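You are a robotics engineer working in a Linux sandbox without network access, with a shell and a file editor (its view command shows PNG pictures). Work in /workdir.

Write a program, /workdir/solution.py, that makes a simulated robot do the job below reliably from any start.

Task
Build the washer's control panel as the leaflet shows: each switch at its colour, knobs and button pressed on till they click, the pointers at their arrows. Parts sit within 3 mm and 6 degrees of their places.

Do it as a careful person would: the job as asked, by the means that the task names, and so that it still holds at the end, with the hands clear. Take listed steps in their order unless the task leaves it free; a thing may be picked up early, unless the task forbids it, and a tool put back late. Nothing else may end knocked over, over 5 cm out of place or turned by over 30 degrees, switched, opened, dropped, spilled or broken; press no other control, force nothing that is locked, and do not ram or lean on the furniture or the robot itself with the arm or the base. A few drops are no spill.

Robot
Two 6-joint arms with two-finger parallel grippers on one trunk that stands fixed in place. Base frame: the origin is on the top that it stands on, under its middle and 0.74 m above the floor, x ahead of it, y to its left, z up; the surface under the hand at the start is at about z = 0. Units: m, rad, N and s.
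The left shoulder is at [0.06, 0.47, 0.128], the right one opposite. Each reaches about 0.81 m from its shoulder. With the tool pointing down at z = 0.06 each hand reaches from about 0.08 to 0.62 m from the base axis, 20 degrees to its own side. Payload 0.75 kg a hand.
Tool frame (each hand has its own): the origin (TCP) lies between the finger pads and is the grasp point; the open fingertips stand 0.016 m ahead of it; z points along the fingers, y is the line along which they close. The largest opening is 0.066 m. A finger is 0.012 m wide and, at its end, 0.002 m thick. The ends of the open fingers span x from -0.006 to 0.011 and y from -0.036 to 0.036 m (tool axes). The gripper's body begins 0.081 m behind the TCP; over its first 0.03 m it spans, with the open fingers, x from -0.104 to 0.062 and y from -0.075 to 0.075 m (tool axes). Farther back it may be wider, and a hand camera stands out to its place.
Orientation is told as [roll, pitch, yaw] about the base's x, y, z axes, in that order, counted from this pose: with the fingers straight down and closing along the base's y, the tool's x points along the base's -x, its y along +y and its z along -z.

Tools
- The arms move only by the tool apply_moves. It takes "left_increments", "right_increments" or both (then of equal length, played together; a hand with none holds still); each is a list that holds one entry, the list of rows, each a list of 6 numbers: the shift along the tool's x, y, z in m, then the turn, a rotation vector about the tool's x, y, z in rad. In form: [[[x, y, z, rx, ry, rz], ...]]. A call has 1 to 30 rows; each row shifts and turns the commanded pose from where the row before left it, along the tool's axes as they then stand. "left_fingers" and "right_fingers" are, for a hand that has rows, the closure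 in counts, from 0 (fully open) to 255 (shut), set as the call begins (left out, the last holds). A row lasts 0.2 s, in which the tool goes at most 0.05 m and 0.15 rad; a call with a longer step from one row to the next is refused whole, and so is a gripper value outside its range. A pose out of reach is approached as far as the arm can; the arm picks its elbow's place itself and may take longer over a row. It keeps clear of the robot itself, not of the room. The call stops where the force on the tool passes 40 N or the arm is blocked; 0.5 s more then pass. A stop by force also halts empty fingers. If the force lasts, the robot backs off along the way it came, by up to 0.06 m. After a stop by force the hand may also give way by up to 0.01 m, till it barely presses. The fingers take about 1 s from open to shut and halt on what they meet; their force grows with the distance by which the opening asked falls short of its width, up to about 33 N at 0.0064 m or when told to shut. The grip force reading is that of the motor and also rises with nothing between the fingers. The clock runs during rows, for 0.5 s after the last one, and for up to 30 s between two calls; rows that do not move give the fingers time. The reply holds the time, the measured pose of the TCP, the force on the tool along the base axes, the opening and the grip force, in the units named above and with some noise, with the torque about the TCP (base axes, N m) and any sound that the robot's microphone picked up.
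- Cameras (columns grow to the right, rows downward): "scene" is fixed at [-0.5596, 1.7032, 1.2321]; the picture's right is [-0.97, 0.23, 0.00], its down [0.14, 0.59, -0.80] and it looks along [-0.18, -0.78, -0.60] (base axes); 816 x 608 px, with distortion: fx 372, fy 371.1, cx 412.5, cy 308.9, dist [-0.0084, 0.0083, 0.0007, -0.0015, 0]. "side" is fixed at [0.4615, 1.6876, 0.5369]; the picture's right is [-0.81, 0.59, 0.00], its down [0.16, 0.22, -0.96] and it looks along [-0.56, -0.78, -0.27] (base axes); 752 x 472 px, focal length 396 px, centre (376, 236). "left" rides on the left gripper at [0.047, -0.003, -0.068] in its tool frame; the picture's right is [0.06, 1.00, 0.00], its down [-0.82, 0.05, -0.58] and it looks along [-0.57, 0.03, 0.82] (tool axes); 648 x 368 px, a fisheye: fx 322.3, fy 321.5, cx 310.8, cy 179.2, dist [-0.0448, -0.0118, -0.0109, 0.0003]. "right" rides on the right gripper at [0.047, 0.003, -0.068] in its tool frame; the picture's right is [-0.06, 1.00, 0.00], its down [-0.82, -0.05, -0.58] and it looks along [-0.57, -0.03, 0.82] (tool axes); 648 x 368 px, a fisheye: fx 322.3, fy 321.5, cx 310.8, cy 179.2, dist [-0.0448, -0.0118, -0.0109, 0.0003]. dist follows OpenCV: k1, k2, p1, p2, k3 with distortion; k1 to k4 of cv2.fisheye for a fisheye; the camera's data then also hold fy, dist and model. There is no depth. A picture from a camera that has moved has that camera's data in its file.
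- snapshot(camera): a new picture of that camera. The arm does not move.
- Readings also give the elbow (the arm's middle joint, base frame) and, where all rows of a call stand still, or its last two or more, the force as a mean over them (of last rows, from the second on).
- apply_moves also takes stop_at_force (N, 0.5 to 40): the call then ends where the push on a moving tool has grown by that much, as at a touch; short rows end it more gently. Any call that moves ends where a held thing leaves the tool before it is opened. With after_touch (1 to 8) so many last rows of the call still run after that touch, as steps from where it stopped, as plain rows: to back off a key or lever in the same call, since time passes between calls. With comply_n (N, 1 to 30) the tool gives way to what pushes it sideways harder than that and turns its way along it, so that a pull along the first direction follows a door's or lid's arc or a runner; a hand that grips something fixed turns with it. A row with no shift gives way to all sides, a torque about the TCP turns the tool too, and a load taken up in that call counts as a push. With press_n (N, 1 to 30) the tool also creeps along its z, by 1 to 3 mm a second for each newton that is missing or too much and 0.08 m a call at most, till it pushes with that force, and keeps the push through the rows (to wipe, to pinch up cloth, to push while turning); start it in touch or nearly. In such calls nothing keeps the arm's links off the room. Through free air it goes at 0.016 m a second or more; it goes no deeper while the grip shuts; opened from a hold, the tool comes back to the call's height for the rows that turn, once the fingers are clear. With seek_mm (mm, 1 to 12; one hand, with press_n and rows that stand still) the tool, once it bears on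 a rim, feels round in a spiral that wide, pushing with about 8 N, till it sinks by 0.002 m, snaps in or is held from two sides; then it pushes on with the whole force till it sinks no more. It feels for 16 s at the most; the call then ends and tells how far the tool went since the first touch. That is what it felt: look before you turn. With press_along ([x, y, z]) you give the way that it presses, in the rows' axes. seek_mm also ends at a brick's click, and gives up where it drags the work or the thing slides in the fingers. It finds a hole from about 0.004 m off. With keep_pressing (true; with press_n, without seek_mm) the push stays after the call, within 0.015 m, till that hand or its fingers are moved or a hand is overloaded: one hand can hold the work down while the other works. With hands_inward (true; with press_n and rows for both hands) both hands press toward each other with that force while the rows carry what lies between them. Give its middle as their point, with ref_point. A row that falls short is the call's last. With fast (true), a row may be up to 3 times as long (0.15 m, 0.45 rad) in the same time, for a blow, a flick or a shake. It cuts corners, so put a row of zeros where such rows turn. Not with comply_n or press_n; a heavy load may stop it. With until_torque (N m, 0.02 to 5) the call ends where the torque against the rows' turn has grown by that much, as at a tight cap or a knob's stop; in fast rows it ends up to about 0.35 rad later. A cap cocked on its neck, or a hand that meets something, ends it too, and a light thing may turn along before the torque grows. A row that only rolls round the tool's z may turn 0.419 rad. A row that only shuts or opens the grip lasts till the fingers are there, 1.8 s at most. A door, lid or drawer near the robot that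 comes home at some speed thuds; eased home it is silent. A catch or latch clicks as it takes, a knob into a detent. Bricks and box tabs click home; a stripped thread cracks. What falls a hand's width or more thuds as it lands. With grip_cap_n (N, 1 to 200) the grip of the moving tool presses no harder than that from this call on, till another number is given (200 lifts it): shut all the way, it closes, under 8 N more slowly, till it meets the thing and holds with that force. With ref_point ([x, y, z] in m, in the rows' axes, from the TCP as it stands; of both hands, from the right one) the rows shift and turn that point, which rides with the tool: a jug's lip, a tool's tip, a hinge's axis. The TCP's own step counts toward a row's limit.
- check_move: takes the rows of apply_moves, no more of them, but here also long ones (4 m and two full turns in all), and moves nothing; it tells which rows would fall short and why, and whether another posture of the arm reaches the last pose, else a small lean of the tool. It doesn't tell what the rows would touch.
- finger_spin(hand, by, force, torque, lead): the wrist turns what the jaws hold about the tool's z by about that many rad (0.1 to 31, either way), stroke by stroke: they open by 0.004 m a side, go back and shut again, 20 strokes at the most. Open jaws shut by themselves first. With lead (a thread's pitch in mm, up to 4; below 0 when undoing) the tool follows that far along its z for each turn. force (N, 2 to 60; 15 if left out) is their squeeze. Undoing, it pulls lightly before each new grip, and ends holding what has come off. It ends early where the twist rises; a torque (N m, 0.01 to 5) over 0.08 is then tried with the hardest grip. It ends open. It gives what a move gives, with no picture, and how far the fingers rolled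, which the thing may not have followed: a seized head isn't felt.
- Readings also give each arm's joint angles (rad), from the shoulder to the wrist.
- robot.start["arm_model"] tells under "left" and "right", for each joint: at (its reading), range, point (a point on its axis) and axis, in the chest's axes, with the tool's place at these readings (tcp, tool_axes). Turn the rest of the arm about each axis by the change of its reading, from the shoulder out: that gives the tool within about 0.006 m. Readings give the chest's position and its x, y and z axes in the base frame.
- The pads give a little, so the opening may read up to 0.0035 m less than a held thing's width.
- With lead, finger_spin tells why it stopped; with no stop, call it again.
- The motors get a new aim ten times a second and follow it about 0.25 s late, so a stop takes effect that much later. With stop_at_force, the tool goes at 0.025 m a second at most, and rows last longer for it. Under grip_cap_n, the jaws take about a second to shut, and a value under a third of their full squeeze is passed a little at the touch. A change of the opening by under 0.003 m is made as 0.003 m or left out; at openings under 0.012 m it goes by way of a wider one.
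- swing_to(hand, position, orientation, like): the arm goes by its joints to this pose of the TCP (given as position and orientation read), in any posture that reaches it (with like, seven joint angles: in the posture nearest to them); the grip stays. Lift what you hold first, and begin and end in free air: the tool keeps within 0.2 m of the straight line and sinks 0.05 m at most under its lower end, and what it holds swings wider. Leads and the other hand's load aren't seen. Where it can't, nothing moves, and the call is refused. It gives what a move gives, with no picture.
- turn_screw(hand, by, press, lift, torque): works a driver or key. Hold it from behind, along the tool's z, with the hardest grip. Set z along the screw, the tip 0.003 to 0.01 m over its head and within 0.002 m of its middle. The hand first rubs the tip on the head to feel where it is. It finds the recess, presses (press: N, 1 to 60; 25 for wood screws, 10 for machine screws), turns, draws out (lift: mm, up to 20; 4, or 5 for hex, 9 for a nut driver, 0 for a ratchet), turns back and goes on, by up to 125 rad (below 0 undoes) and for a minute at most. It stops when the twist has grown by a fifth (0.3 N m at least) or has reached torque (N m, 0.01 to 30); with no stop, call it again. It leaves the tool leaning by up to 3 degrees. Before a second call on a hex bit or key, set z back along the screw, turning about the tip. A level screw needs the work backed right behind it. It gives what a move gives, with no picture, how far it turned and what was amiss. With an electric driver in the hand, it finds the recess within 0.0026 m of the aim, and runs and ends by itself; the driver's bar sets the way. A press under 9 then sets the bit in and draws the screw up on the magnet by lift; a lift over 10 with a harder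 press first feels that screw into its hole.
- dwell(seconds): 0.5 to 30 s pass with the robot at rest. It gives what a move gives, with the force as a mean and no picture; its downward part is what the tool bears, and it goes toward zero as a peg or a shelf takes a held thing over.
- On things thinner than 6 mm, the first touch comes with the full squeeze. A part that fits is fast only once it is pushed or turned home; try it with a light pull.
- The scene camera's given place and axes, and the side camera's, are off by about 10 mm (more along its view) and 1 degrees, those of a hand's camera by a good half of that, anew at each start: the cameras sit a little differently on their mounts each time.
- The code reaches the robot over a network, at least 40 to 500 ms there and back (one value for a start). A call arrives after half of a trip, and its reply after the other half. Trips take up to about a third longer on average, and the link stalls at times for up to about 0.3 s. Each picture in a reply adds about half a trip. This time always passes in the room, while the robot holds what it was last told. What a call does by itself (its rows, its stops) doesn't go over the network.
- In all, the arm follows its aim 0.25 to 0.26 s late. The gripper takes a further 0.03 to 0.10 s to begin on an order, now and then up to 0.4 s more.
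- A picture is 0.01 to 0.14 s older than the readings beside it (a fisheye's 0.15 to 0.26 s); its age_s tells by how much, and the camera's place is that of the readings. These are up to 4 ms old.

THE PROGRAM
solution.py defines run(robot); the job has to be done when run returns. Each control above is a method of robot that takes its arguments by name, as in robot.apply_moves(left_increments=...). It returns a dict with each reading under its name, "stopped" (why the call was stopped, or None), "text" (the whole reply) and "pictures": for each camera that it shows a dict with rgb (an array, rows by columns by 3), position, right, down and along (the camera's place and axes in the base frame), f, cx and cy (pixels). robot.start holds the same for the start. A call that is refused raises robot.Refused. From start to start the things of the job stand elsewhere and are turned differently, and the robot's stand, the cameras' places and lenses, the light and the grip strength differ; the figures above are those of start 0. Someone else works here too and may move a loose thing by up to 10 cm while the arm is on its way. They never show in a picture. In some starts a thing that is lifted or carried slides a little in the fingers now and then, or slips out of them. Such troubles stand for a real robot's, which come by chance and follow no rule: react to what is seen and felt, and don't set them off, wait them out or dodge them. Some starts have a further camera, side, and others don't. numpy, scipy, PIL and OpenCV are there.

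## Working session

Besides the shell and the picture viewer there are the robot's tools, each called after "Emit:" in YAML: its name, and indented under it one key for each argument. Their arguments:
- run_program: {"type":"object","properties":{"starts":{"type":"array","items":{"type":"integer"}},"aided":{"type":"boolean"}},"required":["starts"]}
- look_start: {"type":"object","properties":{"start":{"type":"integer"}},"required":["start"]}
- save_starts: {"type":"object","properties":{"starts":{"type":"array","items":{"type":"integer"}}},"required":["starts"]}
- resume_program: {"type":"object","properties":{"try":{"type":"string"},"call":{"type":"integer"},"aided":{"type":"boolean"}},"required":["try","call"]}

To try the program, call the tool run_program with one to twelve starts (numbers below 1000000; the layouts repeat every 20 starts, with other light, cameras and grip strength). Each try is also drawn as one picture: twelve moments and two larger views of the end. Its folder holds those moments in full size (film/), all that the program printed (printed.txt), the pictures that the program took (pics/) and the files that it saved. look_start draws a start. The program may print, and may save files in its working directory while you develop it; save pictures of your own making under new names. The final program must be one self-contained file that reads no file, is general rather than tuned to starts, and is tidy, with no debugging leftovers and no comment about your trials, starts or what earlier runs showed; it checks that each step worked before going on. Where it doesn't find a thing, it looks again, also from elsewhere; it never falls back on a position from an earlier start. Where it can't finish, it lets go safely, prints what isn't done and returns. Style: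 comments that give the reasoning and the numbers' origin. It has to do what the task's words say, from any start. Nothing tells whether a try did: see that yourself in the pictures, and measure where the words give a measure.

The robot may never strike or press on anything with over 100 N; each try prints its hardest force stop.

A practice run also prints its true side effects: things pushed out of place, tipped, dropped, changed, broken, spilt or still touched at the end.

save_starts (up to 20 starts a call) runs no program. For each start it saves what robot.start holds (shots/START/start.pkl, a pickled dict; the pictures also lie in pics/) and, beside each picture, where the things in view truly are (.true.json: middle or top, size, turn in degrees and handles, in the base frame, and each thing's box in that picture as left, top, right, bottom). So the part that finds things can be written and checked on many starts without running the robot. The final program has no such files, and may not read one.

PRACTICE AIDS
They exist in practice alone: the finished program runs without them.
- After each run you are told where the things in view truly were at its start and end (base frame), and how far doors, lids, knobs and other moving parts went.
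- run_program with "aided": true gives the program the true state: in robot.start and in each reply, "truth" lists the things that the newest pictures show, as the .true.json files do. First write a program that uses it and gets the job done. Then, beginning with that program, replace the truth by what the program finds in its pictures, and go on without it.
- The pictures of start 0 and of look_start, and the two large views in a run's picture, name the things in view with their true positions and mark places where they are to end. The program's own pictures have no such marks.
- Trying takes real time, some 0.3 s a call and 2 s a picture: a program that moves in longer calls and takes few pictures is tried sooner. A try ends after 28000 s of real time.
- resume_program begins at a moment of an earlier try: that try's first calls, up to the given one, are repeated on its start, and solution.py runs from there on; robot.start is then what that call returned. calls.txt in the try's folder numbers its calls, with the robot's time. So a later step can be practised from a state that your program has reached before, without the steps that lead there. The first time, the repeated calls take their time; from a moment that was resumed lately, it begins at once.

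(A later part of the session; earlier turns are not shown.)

```bash
cd /workdir && ls && wc -l src/*.py exp/*.py && cat build.py && cat exp/log.py
```

```text
a1.py
a2.py
a3.py
a4.py
a5.py
a6.py
a7.py
a8.py
a9.py
b1.py
b10.py
b2.py
b3.py
b4.py
b5.py
b6.py
b7.py
b8.py
b9.py
build.py
c1.pkl
c2.py
cal.py
dev.py
ed.py
exp
fa1.py
fake.py
geo.py
h1.py
h2.py
h3.py
lay.py
ld.py
lib.py
mont.py
old
pics
plot.py
runs
rv.py
shots
sim.py
solution.py
src
st.py
start0
t1.py
t2.py
t3.py
v
    96 src/10_geometry.py
   139 src/20_shapes.py
   121 src/25_parts.py
   159 src/40_edges.py
   100 src/45_views.py
   238 src/47_things.py
   206 src/50_arm.py
   163 src/60_hand.py
   112 src/70_plan.py
   622 src/80_job.py
    32 exp/base.py
    19 exp/e2.py
    76 exp/e3.py
   109 exp/e4.py
    38 exp/e5.py
   127 exp/log.py
    23 exp/probe.py
  2380 total
"""build.py [final]: joins the sources into solution.py"""
import glob,sys
s=''.join(open(f).read().rstrip('\n')+'\n\n\n' for f in sorted(glob.glob('/workdir/src/*.py'))).rstrip('\n')+'\n'
if 'final' in sys.argv: s=''.join(l for l in s.splitlines(True) if not l.rstrip().endswith('# dev'))
else: s+=open('/workdir/exp/log.py').read()
open('/workdir/solution.py','w').write(s)


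import pickle, time, traceback
np.set_printoptions(precision=1, suppress=True, linewidth=200)
REC = None
NOTES = None
DETAIL = {}
def note(*a):
    global NOTES
    if NOTES is None: NOTES = open('notes.txt', 'w')
    print('[%d %.0f]' % (len(REC.log) - 1, REC.t) if REC else '', *['%.2f' % x if isinstance(x, float) else x for x in a], file=NOTES, flush=True)
def tw(t): return np.r_[t[:3] / MM, t[3:] / DEG]
def tpose(t):
    if 'fascia' in t['name']: return frame(t['centre'], rot(Z * t['yaw'] * DEG) @ rot(-X * t['tilt'] * DEG)) @ frame([0, 0, -0.0105])
    return upright([t['centre'][0], t['centre'][1], t['foot_top_z'][0]], t['yaw'] * DEG) @ frame([0, -0.0052 if 'switch' in t['name'] else 0, 0])
def note_part(what, part, fit, *more):
    pose = part.pose if fit is None else fit.place
    if pose is None: return note(what, part.name, 'NOT FOUND')
    T = [t for t in REC.known() if part.name in t['name'] and 'tray' not in t['name']]
    t = min(T, key=lambda t: np.linalg.norm(tpose(t)[:3, 3] - pose[:3, 3]), default=None)
    note(what, part.name, *(['w%.2f n%d' % (fit.worth, fit.size)] if fit else []), (pose[:3, 3] * 1e3).round().astype(int), round(yaw_of(pose) / DEG),
         *(['err', tw(twist_between(tpose(t), pose)), 'tilt%d' % t['tilt']] if t else []), *more)
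def note_move(arm, pose, step, free):
    REC.log[-1]['goal'] = (arm.side, pose, arm.tool, step, free, arm.learned.copy())


class Recorder:
    """Wraps the robot and keeps every reply."""
    def __init__(s, robot):
        global REC; REC = s
        s._robot = robot; s.start = robot.start; s.Refused = robot.Refused; s.log = []; s.tag = ''; s.t = 0; s.truth = []; s.old = {}; s.t0 = time.time()
        s.rec('start', {}, robot.start)
    def known(s): return [t for ts in s.old.values() for t in ts]
    def rec(s, name, kw, r):
        d = {k: v for k, v in r.items() if k != 'pictures'}; s.t = r.get('time_s', s.t)
        if r.get('truth'):
            s.truth = r['truth']
            for n in {t['name'] for t in s.truth}:
                new = [t for t in s.truth if t['name'] == n]
                s.old[n] = new + ([t for t in s.old.get(n, []) if all(np.linalg.norm(np.subtract(t['centre'], u['centre'])) > 0.02 for u in new)] if n == 'small knob' and len(new) < 3 else [])
        d['pictures'] = {c: {**{k: v for k, v in p.items() if k != 'rgb'}, 'png': cv2.imencode('.jpg', np.ascontiguousarray(p['rgb']), [cv2.IMWRITE_JPEG_QUALITY, 98, cv2.IMWRITE_JPEG_SAMPLING_FACTOR, cv2.IMWRITE_JPEG_SAMPLING_FACTOR_444])[1].tobytes()} for c, p in r.get('pictures', {}).items()}
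        s.log.append(dict(name=name, kw=kw, r=d, tag=s.tag))
        if r.get('heard'): note('HEARD', r['heard'])
    def __getattr__(s, name):
        def call(**kw):
            r = getattr(s._robot, name)(**kw); s.rec('snap' if name == 'snapshot' else name, kw, r); return r
        return call
    def save(s):
        pickle.dump(s.log, open('log.pkl', 'wb')); note('real', time.time() - s.t0, 'cpu', time.process_time())


_view_init = View.__init__
def _init(self, picture, hand):
    _view_init(self, picture, hand)
    REC.log[-1]['view'] = dict(side=hand.side, base_cam=self.base_cam, cam_tool=hand.cam_tool, width=hand.width, balance=hand.balance, joints=hand.joints)
View.__init__ = _init
_run = run
def run(robot):
    try: _run(robot)
    except Exception:
        print(traceback.format_exc()[-900:]); note('CRASH', traceback.format_exc()); REC.save()


# --- induced drops (practice only) ---
DROPS = 0.0
_rng = None
_send = Arm.send
_take = Job.take_hold
def _take_hold(self, hand, part, grasp):
    global _rng
    if _rng is None: _rng = np.random.default_rng(int(abs(REC.start['left_position'][0]) * 1e6 + abs(REC.start['right_position'][2]) * 1e4))
    hand.drop_in = None
    _take(self, hand, part, grasp)
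    if part is not self.chassis and not getattr(part, 'dropped', False) and _rng.random() < DROPS * (0.5 if part is self.fascia else 1):
        part.dropped = True; hand.drop_in = int(_rng.integers(1, 7)); hand.drop_name = part.name
def _dsend(self, aims, rest=2):
    if getattr(self, 'drop_in', None) and aims and self.closure == 255:
        self.drop_in -= 1
        if self.drop_in == 0:
            k = int(_rng.integers(1, len(aims) + 1))
            _send(self, aims[:k], 0)
            self.closure = int(255 * (1 - (self.width + 0.007) / OPENING)); _send(self, [], 4)
            note('INDUCED DROP', self.drop_name, self.tool[:3, 3] * 1e3); self.closure = 255
            return False
    return _send(self, aims, rest)
Job.take_hold = _take_hold; Arm.send = _dsend
_install = Job.install
def _dinstall(self, hand, parts):
    if not DROPS: return _install(self, hand, parts)
    while True:
        try: return _install(self, hand, [p for p in parts if not getattr(p, 'lost', False)])
        except Trouble as t:
            p = next(p for p in parts if not p.fitted and not getattr(p, 'lost', False)); note('GAVE UP', p.name, t); print('GAVE UP', p.name, t)
            if not isinstance(p, Cap): raise
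            p.lost = True
Job.install = _dinstall


TIP = True
def _tip_test(self):
    rng = np.random.default_rng(int(abs(REC.start['left_position'][0]) * 1e6))
    self.survey()
    for hand, parts in ((self.left, self.switches), (self.right, self.caps)):
        self.bring_chassis(hand, parts); self.use(hand)
        for k in rng.permutation(5)[:3]:
            part = parts[k]
            try:
                if part.pose is None: self.search(hand, part)
                grasp, _ = self.pick(hand, part)
                spot = part.pose[:3, 3] * [1, 1, 0]
                lean = rng.uniform(55, 72) * DEG
                heading = np.arctan2(*(spot - hand.chain.shoulder)[1::-1])
                poses = [frame(sp * [1, 1, 0] + Z * rng.uniform(0.07, 0.09), rot(Z * t) @ rot(-Y * lean) @ DOWN) for sp in [spot] + [p[:3, 3] for p in list(self.stopovers(hand, part))[::8]] for t in rng.permutation(circle(18))]
                pose = next(p for p in poses if hand.reaches(p, 0.55) and hand.reaches(aloft(p)) and clearance(hand_shape(0.066), p, self.obstacles(part)) > 0.01)
                hand.go(pose); part.pose = hand.tool @ part.grip; hand.open_to(OPENING); hand.move(raised(hand.tool, 0.05))
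                note('TIPPED', part.name)
                self.search(hand, part)
                for _ in range(6):
                    try:
                        if self.plan_move(hand, part)[1] is None and _: note('RIGHTED', part.name); break
                        grasp, stop = self.pick(hand, part)
                        self.set_down(hand, part, [part.pose if stop is None else stop]); self.let_go(hand); self.search(hand, part)
                    except Trouble as t:
                        note('TROUBLE', part.name, t); self.recover(hand, part)
            except (Trouble, StopIteration) as t:
                note('GAVE UP', part.name, repr(t)); self.let_go(hand)
if TIP: Job.do = _tip_test
```

```bash
cd /workdir && cat src/10_geometry.py src/50_arm.py
```

```text
from contextlib import suppress
from copy import copy
from functools import lru_cache
from itertools import accumulate, permutations, product

import cv2
import numpy as np
from scipy.optimize import least_squares
from scipy.spatial import ConvexHull
from scipy.spatial.transform import Rotation

MM = 1e-3
DEG = np.pi / 180
X, Y, Z = np.eye(3)


# ---------------------------------------------------------------------------
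# Frames: 4 x 4 matrices. a_b maps coordinates in frame b to frame a.
# ---------------------------------------------------------------------------

def rot(vector):
    return Rotation.from_rotvec(vector).as_matrix()


def rotvec(matrix):
    return Rotation.from_matrix(matrix[:3, :3]).as_rotvec()


def frame(position=(0, 0, 0), axes=np.eye(3)):
    result = np.eye(4)
    result[:3, :3] = axes
    result[:3, 3] = position
    return result


def upright(position, yaw=0.0):
    return frame(position, rot(Z * yaw))


def raised(pose, height):
    return frame(Z * height) @ pose


def inverse(pose):
    return frame(-pose[:3, :3].T @ pose[:3, 3], pose[:3, :3].T)


def carry(pose, points):
    return np.asarray(points, float) @ pose[:3, :3].T + pose[:3, 3]


def nudged(pose, twist):
    """The pose shifted and turned along its own axes."""
    return pose @ frame(twist[:3], rot(twist[3:]))


def twist_between(pose, other):
    """The twist for which nudged(pose, twist) is other."""
    step = inverse(pose) @ other
    return np.r_[step[:3, 3], rotvec(step)]


def alike(pose, other):
    """Whether two poses are within 10 mm and 15 degrees of each other."""
    twist = twist_between(pose, other)
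    return np.linalg.norm(twist[:3]) < 10 * MM and np.linalg.norm(twist[3:]) < 15 * DEG


def yaw_of(pose):
    return np.arctan2(pose[1, 0] - pose[0, 1], pose[0, 0] + pose[1, 1])


def tilt_of(pose):
    return np.arccos(np.clip(pose[2, 2], -1, 1))


def levelled(pose, height=0.0):
    return upright([*pose[:2, 3], height], yaw_of(pose))


def wrap(angle, period=2 * np.pi):
    return (angle + period / 2) % period - period / 2


def unit(vectors):
    vectors = np.asarray(vectors, float)
    return vectors / (np.linalg.norm(vectors, axis=-1, keepdims=True) + 1e-12)


def weights(shift_mm, turn_deg, axes=np.eye(3)):
    """Information matrix of a pose that is known to so many mm and degrees along some axes (in its own frame)."""
    sigma = np.r_[np.broadcast_to(shift_mm, 3) * MM, np.broadcast_to(turn_deg, 3) * DEG]
    both = np.kron(np.eye(2), axes)
    return both @ np.diag(sigma ** -2.0) @ both.T


# ---------------------------------------------------------------------------
# Arms
# ---------------------------------------------------------------------------

# The readings list seven joints, of which the third is a dummy.
JOINTS = [0, 1, 3, 4, 5, 6]
# Each joint is a spring with friction: the command has to be ahead of it by so much (rad) to
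# move it backward or forward. Measured on slow moves in free air, 0.45 m out from the shoulder.
LEADS = np.array([[-1.7, -27.6, -11.2, -1.9, -4.8, -2.2], [1.7, 5.8, 2.6, 1.9, 1.6, 2.2]]) * 1e-3
# The shoulder's leads change with its load, by so much for each metre farther out.
LEAD_SLOPES = np.array([[0, -54, 0, 0, 0, 0], [0, -35, 0, 0, 0, 0]]) * 1e-3
WRIST = np.array([0, 0, -0.2])
OPENING = 0.066


class Trouble(Exception):
    """A step didn't work; the text says what went wrong."""


class Chain:
    """An arm's kinematics, from robot.start["arm_model"]."""

    def __init__(self, model, chest):
        self.at = np.array(model["at"])[JOINTS]
        self.limits = np.array(model["range"])[JOINTS]
        self.points = carry(chest, model["point"])[JOINTS]
        self.axes = unit(np.array(model["axis"])[JOINTS] @ chest[:3, :3].T)
        self.tool = chest @ frame(model["tcp"], rot(rotvec(np.transpose(model["tool_axes"]))))
        self.shoulder = self.points[1]

    def links(self, joints):
        """How each link has moved from where the model has it."""
        turns = rot(self.axes * (joints - self.at)[:, None])
        return list(accumulate((frame(point - turn @ point, turn) for point, turn in zip(self.points, turns)),
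                               np.matmul))

    def forward(self, joints):
        return self.links(joints)[-1] @ self.tool

    def refine(self, pose, joints):
        """The joint angles near the given ones that put the tool at a pose, or None."""
        for _ in range(30):
            links = np.array(self.links(joints))
            tool = links[-1] @ self.tool
            error = np.r_[pose[:3, 3] - tool[:3, 3], rotvec(pose[:3, :3] @ tool[:3, :3].T)]
            if np.abs(error).max() < 1e-6:
                return joints
            axes = np.einsum("nij,nj->ni", links[:, :3, :3], self.axes)
            points = np.einsum("nij,nj->ni", links[:, :3, :3], self.points) + links[:, :3, 3]
            jacobian = np.hstack([np.cross(axes, tool[:3, 3] - points), axes]).T
            step = np.linalg.solve(jacobian.T @ jacobian + 1e-6 * np.eye(6), jacobian.T @ error)
            joints = joints + step / max(1, np.abs(step).max() / 0.5)
        return None

    def solve(self, pose):
        """The joint angles for a pose with the elbow up and the wrist bent down, or None."""
        now, wanted = carry(self.tool, WRIST) - self.shoulder, carry(pose, WRIST) - self.shoulder
        swing = wrap(np.arctan2(wanted[1], wanted[0]) - np.arctan2(now[1], now[0]))
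        joints = self.at + [swing * self.axes[0, 2], 0, 0, 0, 0, 0]
        joints[5] += yaw_of(pose @ inverse(self.forward(joints))) * np.sign(self.axes[5, 2])
        joints = self.refine(pose, joints)
        return None if joints is None else wrap(joints)


class Arm:
    """One arm: where its hand truly is, and moves that allow for its soft joints with friction.

    The true joint angles differ from the read ones by constant offsets. All poses that go in
    and out are true ones; joints and aim (the command) are angles as the robot reads them.
    """

    def __init__(self, robot, side):
        self.robot, self.side = robot, side
        start = robot.start
        chest = frame(start["chest position"], rot(rotvec(np.transpose(start["chest axes"]))))
        self.chain = Chain(start["arm_model"][side], chest)
        self.offsets = np.zeros(6)
        self.learned = np.zeros((2, 6))
        self.closure = 0
        self.heard = ""
        self.take(start)
        # The robot starts out aiming straight down, about 5 mm above where the hand has sunk to.
        self.aim = self.chain.refine(frame(self.tool[:3, 3] + 5 * MM * Z, DOWN), self.joints)

    def take(self, reply):
        def reading(name):
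            return np.array(reply[f"{self.side}_{name}"])

        read = frame(reading("position"), Rotation.from_euler("xyz", reading("orientation")).as_matrix() @ DOWN)
        # The pose is given more finely than the joint angles.
        coarse = reading("joint angles")[JOINTS]
        fine = self.chain.refine(read, coarse)
        self.joints = coarse if fine is None or np.abs(fine - coarse).max() > 0.01 else fine
        self.width = float(reading("gripper_width"))
        self.force = reading("mean force" if f"{self.side}_mean force" in reply else "wrist_force")
        self.heard += str(reply.get("heard") or "")

    @property
    def tool(self):
        return self.pose_at(self.joints)

    def pose_at(self, joints):
        return self.chain.forward(joints + self.offsets)

    def joints_for(self, pose):
        joints = self.chain.solve(pose)
        if joints is None:
            raise Trouble(f"a place is out of the {self.side} arm's reach")
        return wrap(joints - self.offsets)

    def stretch(self, poses):
        """How far the wrist is from the shoulder."""
        return np.linalg.norm(poses[..., :3, :3] @ WRIST + poses[..., :3, 3] - self.chain.shoulder, axis=-1)

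    def leads(self, joints):
        out = np.hypot(*(carry(self.chain.forward(joints), WRIST) - self.chain.shoulder)[:2])
        return LEADS + LEAD_SLOPES * (out - 0.45) + self.learned

    def send(self, aims, rest=2):
        """Moves the command through these joint angles. Tells whether the robot ran it to its end."""
        poses = [self.chain.forward(self.aim)]
        for aim in aims:
            step = twist_between(poses[-1], self.chain.forward(aim))
            # A row may go 0.05 m and turn 0.15 rad.
            count = int(max(np.linalg.norm(step[:3]) / 0.045, np.linalg.norm(step[3:]) / 0.14)) + 1
            poses += [self.chain.forward(between) for between in np.linspace(self.aim, aim, count + 1)[1:]]
            self.aim = aim
        rows = [twist_between(*pair).tolist() for pair in zip(poses, poses[1:])] + [[0.0] * 6] * rest
        for first in range(0, len(rows), 30):
            reply = self.robot.apply_moves(**{f"{self.side}_increments": [rows[first:first + 30]],
                                              f"{self.side}_fingers": self.closure})
            self.take(reply)
            if reply["stopped"]:
                note("STOPPED", self.side, reply["stopped"])  # dev
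                # After a stop the robot aims at where the hand is.
                self.aim = self.joints
                return False
        return True

    def line(self, goal, step):
        """Joint angles along a straight line to a goal, so far apart at most."""
        first, last = self.chain.forward(self.joints), self.chain.forward(goal)
        count = int(max(np.linalg.norm(last[:3, 3] - first[:3, 3]) / step,
                        np.abs(goal - self.joints)[3:].max() / 0.125)) + 1
        for share in np.arange(1, count) / count:
            # The hand turns as the joints would turn it, which keeps the wrist within its range.
            between = self.joints + share * (goal - self.joints)
            pose = frame(first[:3, 3] + share * (last[:3, 3] - first[:3, 3]), self.chain.forward(between)[:3, :3])
            joints = self.chain.refine(pose, between)
            yield between if joints is None else joints
        yield goal

    def move(self, pose, step=0.035, free=True):
        """Goes straight to a pose, by so much a row. In free air, the miss teaches it the leads."""
        goal = self.joints_for(pose)
        aims, before = [], self.joints
        lead, way = np.clip(self.aim - self.joints, *self.leads(self.joints)), np.zeros(6)
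        for joints in self.line(goal, step):
            # A joint that hardly has to move keeps its lead, and so stays put.
            moves = np.abs(joints - before) > 1.5e-4
            way = np.where(moves, np.sign(joints - before), way)
            back, forth = self.leads(joints)
            lead = np.where(way > 0, forth, np.where(way < 0, back, lead))
            if not aims:
                # All joints are wound up first, so that they set off together.
                aims.append(before + lead)
            aims.append(joints + lead)
            before = joints
        done = self.send(aims)
        if done and free:
            # Most of a miss comes from the load, and so holds for the other way in part, too.
            shares = np.where(np.array([way < 0, way > 0]), 0.6, 0.3) * (way != 0)
            miss = goal - self.joints
            learned = self.learned + shares * np.clip(miss, -6e-3, 6e-3)
            self.learned = np.clip(learned, -0.015, 0.015)
            # What friction and load can't account for means that the command isn't where it was thought to be.
            self.aim = self.aim - (learned - self.learned).mean(axis=0) - (miss - np.clip(miss, -0.012, 0.012))
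        note_move(self, pose, step, free)  # dev
        return done

    def ease(self, pose, point, free=True):
        """A small, slow move that puts a point which rides with the tool exactly where the pose has it.

        The big joints go by jerks of a millimetre. So they only see to the height, and the wrist
        makes up for the rest by leaning the hand about that point, by up to a degree.
        """
        wrist = carry(pose, WRIST)
        aside = (carry(self.tool, WRIST) - wrist) * [1, 1, 0]
        aside *= min(1, 3.5 * MM / (np.linalg.norm(aside) + 1e-9))
        lean = rot(np.cross(Z, aside) / (wrist - point)[2])
        return self.move(frame(point - lean @ point, lean) @ pose, 4 * MM, free)

    def bear(self, depth):
        """Lowers the command by so much, whether the hand follows or not."""
        return self.send([self.chain.refine(raised(self.chain.forward(self.aim), -depth), self.aim)])

    def relax(self):
        """Takes the strain out of the joints where they stand."""
        return self.send([self.joints + self.leads(self.joints).mean(axis=0)])

    def open_to(self, width):
        """Sets the opening; the fingers take about a second for their whole way."""
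        before, self.closure = self.closure, int(np.clip(round(255 * (1 - width / OPENING)), 0, 255))
        self.send([], rest=3 + abs(self.closure - before) // 50)
```

```bash
cd /workdir && cat src/60_hand.py src/70_plan.py
```

```text
# ---------------------------------------------------------------------------
# A hand with its camera
# ---------------------------------------------------------------------------

# At this height of the TCP, a held part passes 20 mm above the tallest thing on the bench.
ALOFT = 0.105
# Upper arm and forearm add up to 0.606 m. Toward that stretch the joints' friction shows as more
# and more force (24 N at 0.54 m, 33 N at 0.575 m), till the robot stops for it.
EASY_STRETCH, WORK_STRETCH, MOST_STRETCH = 0.5, 0.555, 0.585


def viewpoint(target, heading, elevation, distance):
    """The tool pose from which the camera looks at a point: toward a heading and so steeply down."""
    # With the tool upright the camera looks 55 degrees down, toward the tool's -x.
    axes = rot(Z * heading) @ rot(Y * (elevation - 55 * DEG)) @ DOWN
    return frame(target - axes @ (distance * np.array([-0.57, 0, 0.82]) + [0.047, 0, -0.068]), axes)


def aloft(pose):
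    return raised(pose, max(0, ALOFT - pose[2, 3]))


class Hand(Arm):
    def __init__(self, robot, side):
        super().__init__(robot, side)
        self.sign = 1 if side == "left" else -1
        picture = robot.start["pictures"][side]
        axes = rot(rotvec(np.transpose([picture["right"], picture["down"], picture["along"]])))
        self.cam_tool = self.mount = inverse(frame(picture["position"], axes)) @ self.tool
        self.balance = 1.0
        self.parked = False

    def reaches(self, pose, stretch=MOST_STRETCH):
        """Whether the arm gets there with some travel left in each joint and the wrist well bent."""
        joints = self.chain.solve(pose) if self.stretch(pose) < stretch else None
        if joints is None:
            return False
        joints = wrap(joints - self.offsets)
        low, high = self.chain.limits.T
        # Behind the right shoulder a towel rail stands out from the wall, as high as the elbow.
        elbow = carry(self.chain.links(joints)[1], self.chain.points[2])
        if elbow[0] < 0.1 and elbow[1] < -0.476:
            return False
        return bool(np.all((joints > low + 0.12) & (joints < high - 0.12)) and joints[4] > 0.3 and abs(joints[3]) < 1.4)

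    def travel(self, pose, roomy=False):
        """Goes to a pose over the top of everything. Tells whether it got there."""
        self.parked = False
        route = [aloft(self.tool), aloft(pose), pose]
        roll = self.joints_for(route[1])[5]
        # The hand's body sweeps 0.13 m, so near the mast or the leaflet it doesn't turn far.
        cramped = any(np.hypot(*each[:2, 3]) < 0.22 or each[0, 3] > 0.42 for each in route)
        if abs(roll - self.joints[5]) > 0.8 and (roomy or cramped):
            middle = self.joints_for(frame([0.3, 0.2 * self.sign, max(route[0][2, 3], route[1][2, 3])], DOWN))
            route[1:1] = [self.pose_at(np.r_[middle[:5], each]) for each in (self.joints[5], roll)]
        elif not self.reaches(frame((route[0] + route[1])[:3, 3] / 2, route[0][:3, :3]), np.inf):
            # The straight way comes too near the shoulder, so it goes round.
            route.insert(1, aloft(self.pose_at((self.joints_for(route[0]) + self.joints_for(route[1])) / 2)))
        last = self.tool
        for each in route:
            if np.abs(each - last).max() > 1e-9 and not self.move(each, 0.015 if last[2, 3] < ALOFT - 1e-6 else 0.035):
                return False
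            last = each
        return True

    def go(self, pose, roomy=False):
        if not self.travel(pose, roomy):
            raise Trouble(f"the {self.side} hand was stopped on its way")

    def park(self):
        """Goes to its own side, out of the other hand's way."""
        if not self.parked:
            self.parked = self.travel(frame([0.33, 0.36 * self.sign, 0.2], DOWN))

    def snapshot(self):
        return self.robot.snapshot(camera=self.side)["pictures"][self.side]

    def look(self):
        return View(self.snapshot(), self)

    def tune_camera(self):
        """Finds the colour cast from the bench's wood, and how the camera sits from the fingers' outline.

        Tells whether the outline was clear enough for that.
        """
        picture = self.snapshot()
        self.balance = 1.0
        view = View(picture, self)
        pixels = np.mgrid[5:view.rgb.shape[1]:6, 5:view.rgb.shape[0]:6].reshape(2, -1).T.astype(float)
        colours = view.sample(pixels[view.clear(0.3 * view.lens.rays(pixels))])
        colours = colours[colours.sum(1) > 0.6 * np.median(colours.sum(1))]
        warmth = (colours[:, 0] - colours[:, 2]) / (colours.sum(1) + 30)
        # Under white light the wood's red, green and blue stand as 1.12 to 1 to 0.81.
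        self.balance = 140 * np.array([1.12, 1, 0.81]) / np.median(colours[warmth > np.percentile(warmth, 40)], axis=0)
        image, fingers = Image(picture, self.balance), fingers_shape(self.width)
        best = best_of(Fit(image, fingers, nudged(self.mount, np.r_[x, y, 0, 0, 0, 0] * MM), self.mount,
                           weights(4.5, 0.5), (24, 16, 8, 4, 2, 2)) for x in (-5, 0, 5) for y in (-5, 0, 5))
        note("fingers", self.side, best.match, tw(twist_between(self.mount, best.pose)), self.balance * 100)  # dev
        if best.match > GOOD_MATCH:
            self.cam_tool = self.mount = best.pose
        return best.match > GOOD_MATCH


class Calibration:
    """Finds both arms' joint offsets from sightings of the chassis, which has to lie still and flat.

    A rest is one of the places where the chassis has lain.
    """

    def __init__(self, hands):
        self.hands = hands
        self.rests, self.sightings = [], []

    def count(self, hand):
        return sum(sighting[0] is hand for sighting in self.sightings)

    def add(self, fit, seat):
        """Takes in a sighting of the plate with that seat on the chassis, and gives the chassis's pose."""
        hand = fit.view.hand
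        # Till a hand has three sightings, it places things up to 40 mm off.
        limit = 0.012 if self.count(hand) >= 3 else 0.06
        if not self.rests or np.abs(carry(fit.place, ENDS) - carry(self.rests[-1], ENDS))[:, :2].max() > limit:
            self.moved(fit.place)
        # The readings' noise adds 0.25 mm and 0.08 degrees to what the picture leaves open.
        spread = np.linalg.inv(fit.information + weights(30, 10)) + np.linalg.inv(weights(0.25, 0.08))
        whiten = np.linalg.cholesky(np.linalg.inv(spread)).T
        self.sightings.append((hand, fit.view.joints, fit.pose, seat, whiten, len(self.rests) - 1))
        self.solve()
        return self.rests[-1]

    def moved(self, pose):
        self.rests.append(levelled(pose))

    def solve(self):
        guesses = list(self.rests)
        # The likely sizes of a hand's joint offsets and of its mount's error; then those of a rest's change.
        sizes = np.r_[np.array([1, 0.7, 0.7, 3, 3, 3]) * DEG, np.full(3, 0.5 * MM), np.full(3, 0.35 * DEG)]
        scale = np.r_[sizes, sizes, np.tile([0.05, 0.05, 0.3 * MM, 20 * DEG], len(guesses))]

        def misfit(unknowns):
            values = unknowns * scale
            for hand, own in zip(self.hands, values[:24].reshape(2, 12)):
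                hand.offsets, hand.cam_tool = own[:6], nudged(hand.mount, own[6:])
            self.rests = [upright(guess[:3, 3] * [1, 1, 0] + change[:3], yaw_of(guess) + change[3])
                          for guess, change in zip(guesses, values[24:].reshape(-1, 4))]
            errors = []
            for hand, joints, pose, seat, whiten, rest in self.sightings:
                cam_base = hand.cam_tool @ inverse(hand.pose_at(joints))
                error = whiten @ twist_between(pose, cam_base @ self.rests[rest] @ seat)
                # A wrong sighting must not pull hard.
                errors.append(error / (1 + error @ error / 30) ** 0.25)
            return np.concatenate([*errors, unknowns])

        start = np.zeros(len(scale))
        start[:24] = np.ravel([np.r_[hand.offsets, twist_between(hand.mount, hand.cam_tool)] for hand in self.hands]) / scale[:24]
        result = least_squares(misfit, start, max_nfev=6)
        misfit(result.x)
        note("calibrated", len(self.sightings), len(self.rests), "cost", result.cost, *[hand.offsets / DEG for hand in self.hands])  # dev


ENDS = np.array([[-0.14, 0, 0], [0.14, 0, 0]])


# ---------------------------------------------------------------------------
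# Sliding the chassis into an arm's reach
#
# The chassis weighs more than the hands may carry, so a hand takes it by an end wall and slides
# it. Places of the chassis are rows of x, y and yaw.
# ---------------------------------------------------------------------------

# The wall is held beside the switch, with the pads this high (mm).
HITCH = np.array([132.5, 27, 26])
# Friction acts at the corners, about this far from the middle.
FRICTION_RADIUS = 0.13
STRIDE = 0.015
# The hand's body needs so much room from the mast's axis.
MAST_ROOM = 0.135
# From the pads to the wrist.
HAND_LENGTH = 0.21


def spin(vectors, yaws):
    cos, sin = np.cos(yaws), np.sin(yaws)
    x, y = vectors[..., 0], vectors[..., 1]
    return np.stack([cos * x - sin * y, sin * x + cos * y], axis=-1)


def shortfall(hand, places, point, lean, tilt):
    """By how much (m) the hand misses working at a point of the chassis, or has to spare if below zero.

    It leans toward its shoulder by the tilt: along a direction of the chassis, or along any if that is None.
    """
    spot = places[:, :2] + spin(point, places[:, 2])
    away = spot - hand.chain.shoulder[:2]
    along = unit(away) if lean is None else spin(lean, places[:, 2])
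    away = away - along * np.sign((along * away).sum(1, keepdims=True)) * HAND_LENGTH * np.sin(tilt)
    stretch = np.hypot(np.linalg.norm(away, axis=1), point[2] + HAND_LENGTH * np.cos(tilt) - hand.chain.shoulder[2])
    return np.maximum(stretch - WORK_STRETCH, MAST_ROOM - np.linalg.norm(spot, axis=1))


def shortfalls(hand, places, parts, tilt):
    """The same for each of some parts at their seats. Only a round part can be held from any side."""
    return np.array([shortfall(hand, places, carry(part.seat @ part.grasps[0], PAD),
                               None if isinstance(part, Cap) else X, tilt) for part in parts])


def slid(places, hitch, shift):
    """The places after the hitch has been pulled by a small shift; the chassis follows like a trailer."""
    arm = spin(hitch, places[:, 2])
    turn = (arm[:, 0] * shift[..., 1] - arm[:, 1] * shift[..., 0]) / (FRICTION_RADIUS ** 2 + (arm ** 2).sum(1))
    yaws = places[:, 2] + turn
    return np.c_[places[:, :2] + arm + shift - spin(hitch, yaws), yaws]


def room(places, obstacles):
    """How far the chassis is from the nearest obstacle (rows of x and y), or from the bench's front and the leaflet."""
    local = np.abs(spin(obstacles - places[:, None, :2], -places[:, 2:])) - [0.14, 0.046]
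    depth = np.abs(np.cos(places[:, 2])) * 0.14 + np.abs(np.sin(places[:, 2])) * 0.046
    return np.minimum(local.max(axis=2).min(axis=1), np.minimum(places[:, 0] - depth - 0.03, 0.49 - places[:, 0] - depth))


def slides_from(places, hands, obstacles):
    """All free slides from some places. Yields them in batches: hand, hitch, origins, shifts and end places."""
    headings = spin(X * STRIDE, np.arange(24) * 15 * DEG)
    # A slide keeps 12 mm from everything, or at least gets no nearer than it began.
    needed = np.minimum(room(places, obstacles) - 1 * MM, 12 * MM)
    for hand, end, side in product(hands, (-1, 1), (-1, 1)):
        hitch = HITCH * [end, side, 1] * MM

        def held(rows):
            # Leaning in over the chassis, the fingers would hit a shaft; upright they may stand on either side.
            outward = side * (spin(Y, rows[:, 2]) * (hand.chain.shoulder[:2] - rows[:, :2])).sum(1) > 0
            return shortfall(hand, rows, hitch, Y, 0) * ~outward + shortfall(hand, rows, hitch, Y, TILTS.max()) * outward < 0

        origins = np.repeat(np.flatnonzero(held(places)), len(headings))
        shifts, ends = np.resize(headings, (len(origins), 2)), places[origins]
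        for count in range(1, 15):
            ends = slid(ends, hitch, shifts)
            free = held(ends) & (room(ends, obstacles) > needed[origins])
            origins, shifts, ends = origins[free], shifts[free], ends[free]
            if not len(ends):
                break
            yield hand, hitch, origins, shifts * count, ends


def plan_slides(place, worker, parts, hands, obstacles):
    """The fewest slides (hand, hitch, shift) after which the worker reaches the seats of all these parts.

    It is a beam search. If it finds no way, it gives the one that came nearest, and by how much that misses.
    """
    places, plans, lengths = place[None], [[]], np.zeros(1)
    nearest = (np.inf, [])
    for _ in range(4):
        batches = list(slides_from(places, hands, obstacles))
        if not batches:
            break
        owners = np.concatenate([np.full(len(batch[2]), index) for index, batch in enumerate(batches)])
        origins, shifts, ends = (np.concatenate([batch[column] for batch in batches]) for column in (2, 3, 4))
        gone = lengths[origins] + np.linalg.norm(shifts, axis=1)
        # The aim is 10 mm to spare; beyond that, the less the hand has to lean the better.
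        miss = np.maximum(shortfalls(worker, ends, parts, TILTS.max()) + 0.01, 0).sum(axis=0)
        strain = np.maximum(shortfalls(worker, ends, parts, 9 * DEG) + 0.02, 0).max(axis=0)
        order = np.argsort(miss + 0.3 * strain + 0.02 * gone + 0.01 * (miss > 0))
        # One from each coarse cell keeps the beam varied.
        firsts = np.unique((ends[order] / [0.025, 0.025, 12 * DEG]).round(), axis=0, return_index=True)[1]
        kept = order[np.sort(firsts)[:60]]
        plans = [plans[origins[index]] + [(*batches[owners[index]][:2], shifts[index])] for index in kept]
        places, lengths = ends[kept], gone[kept]
        if miss[kept[0]] < nearest[0] - 0.005 or miss[kept[0]] == 0:
            nearest = (miss[kept[0]], plans[0])
        if nearest[0] == 0:
            break
    return nearest
```

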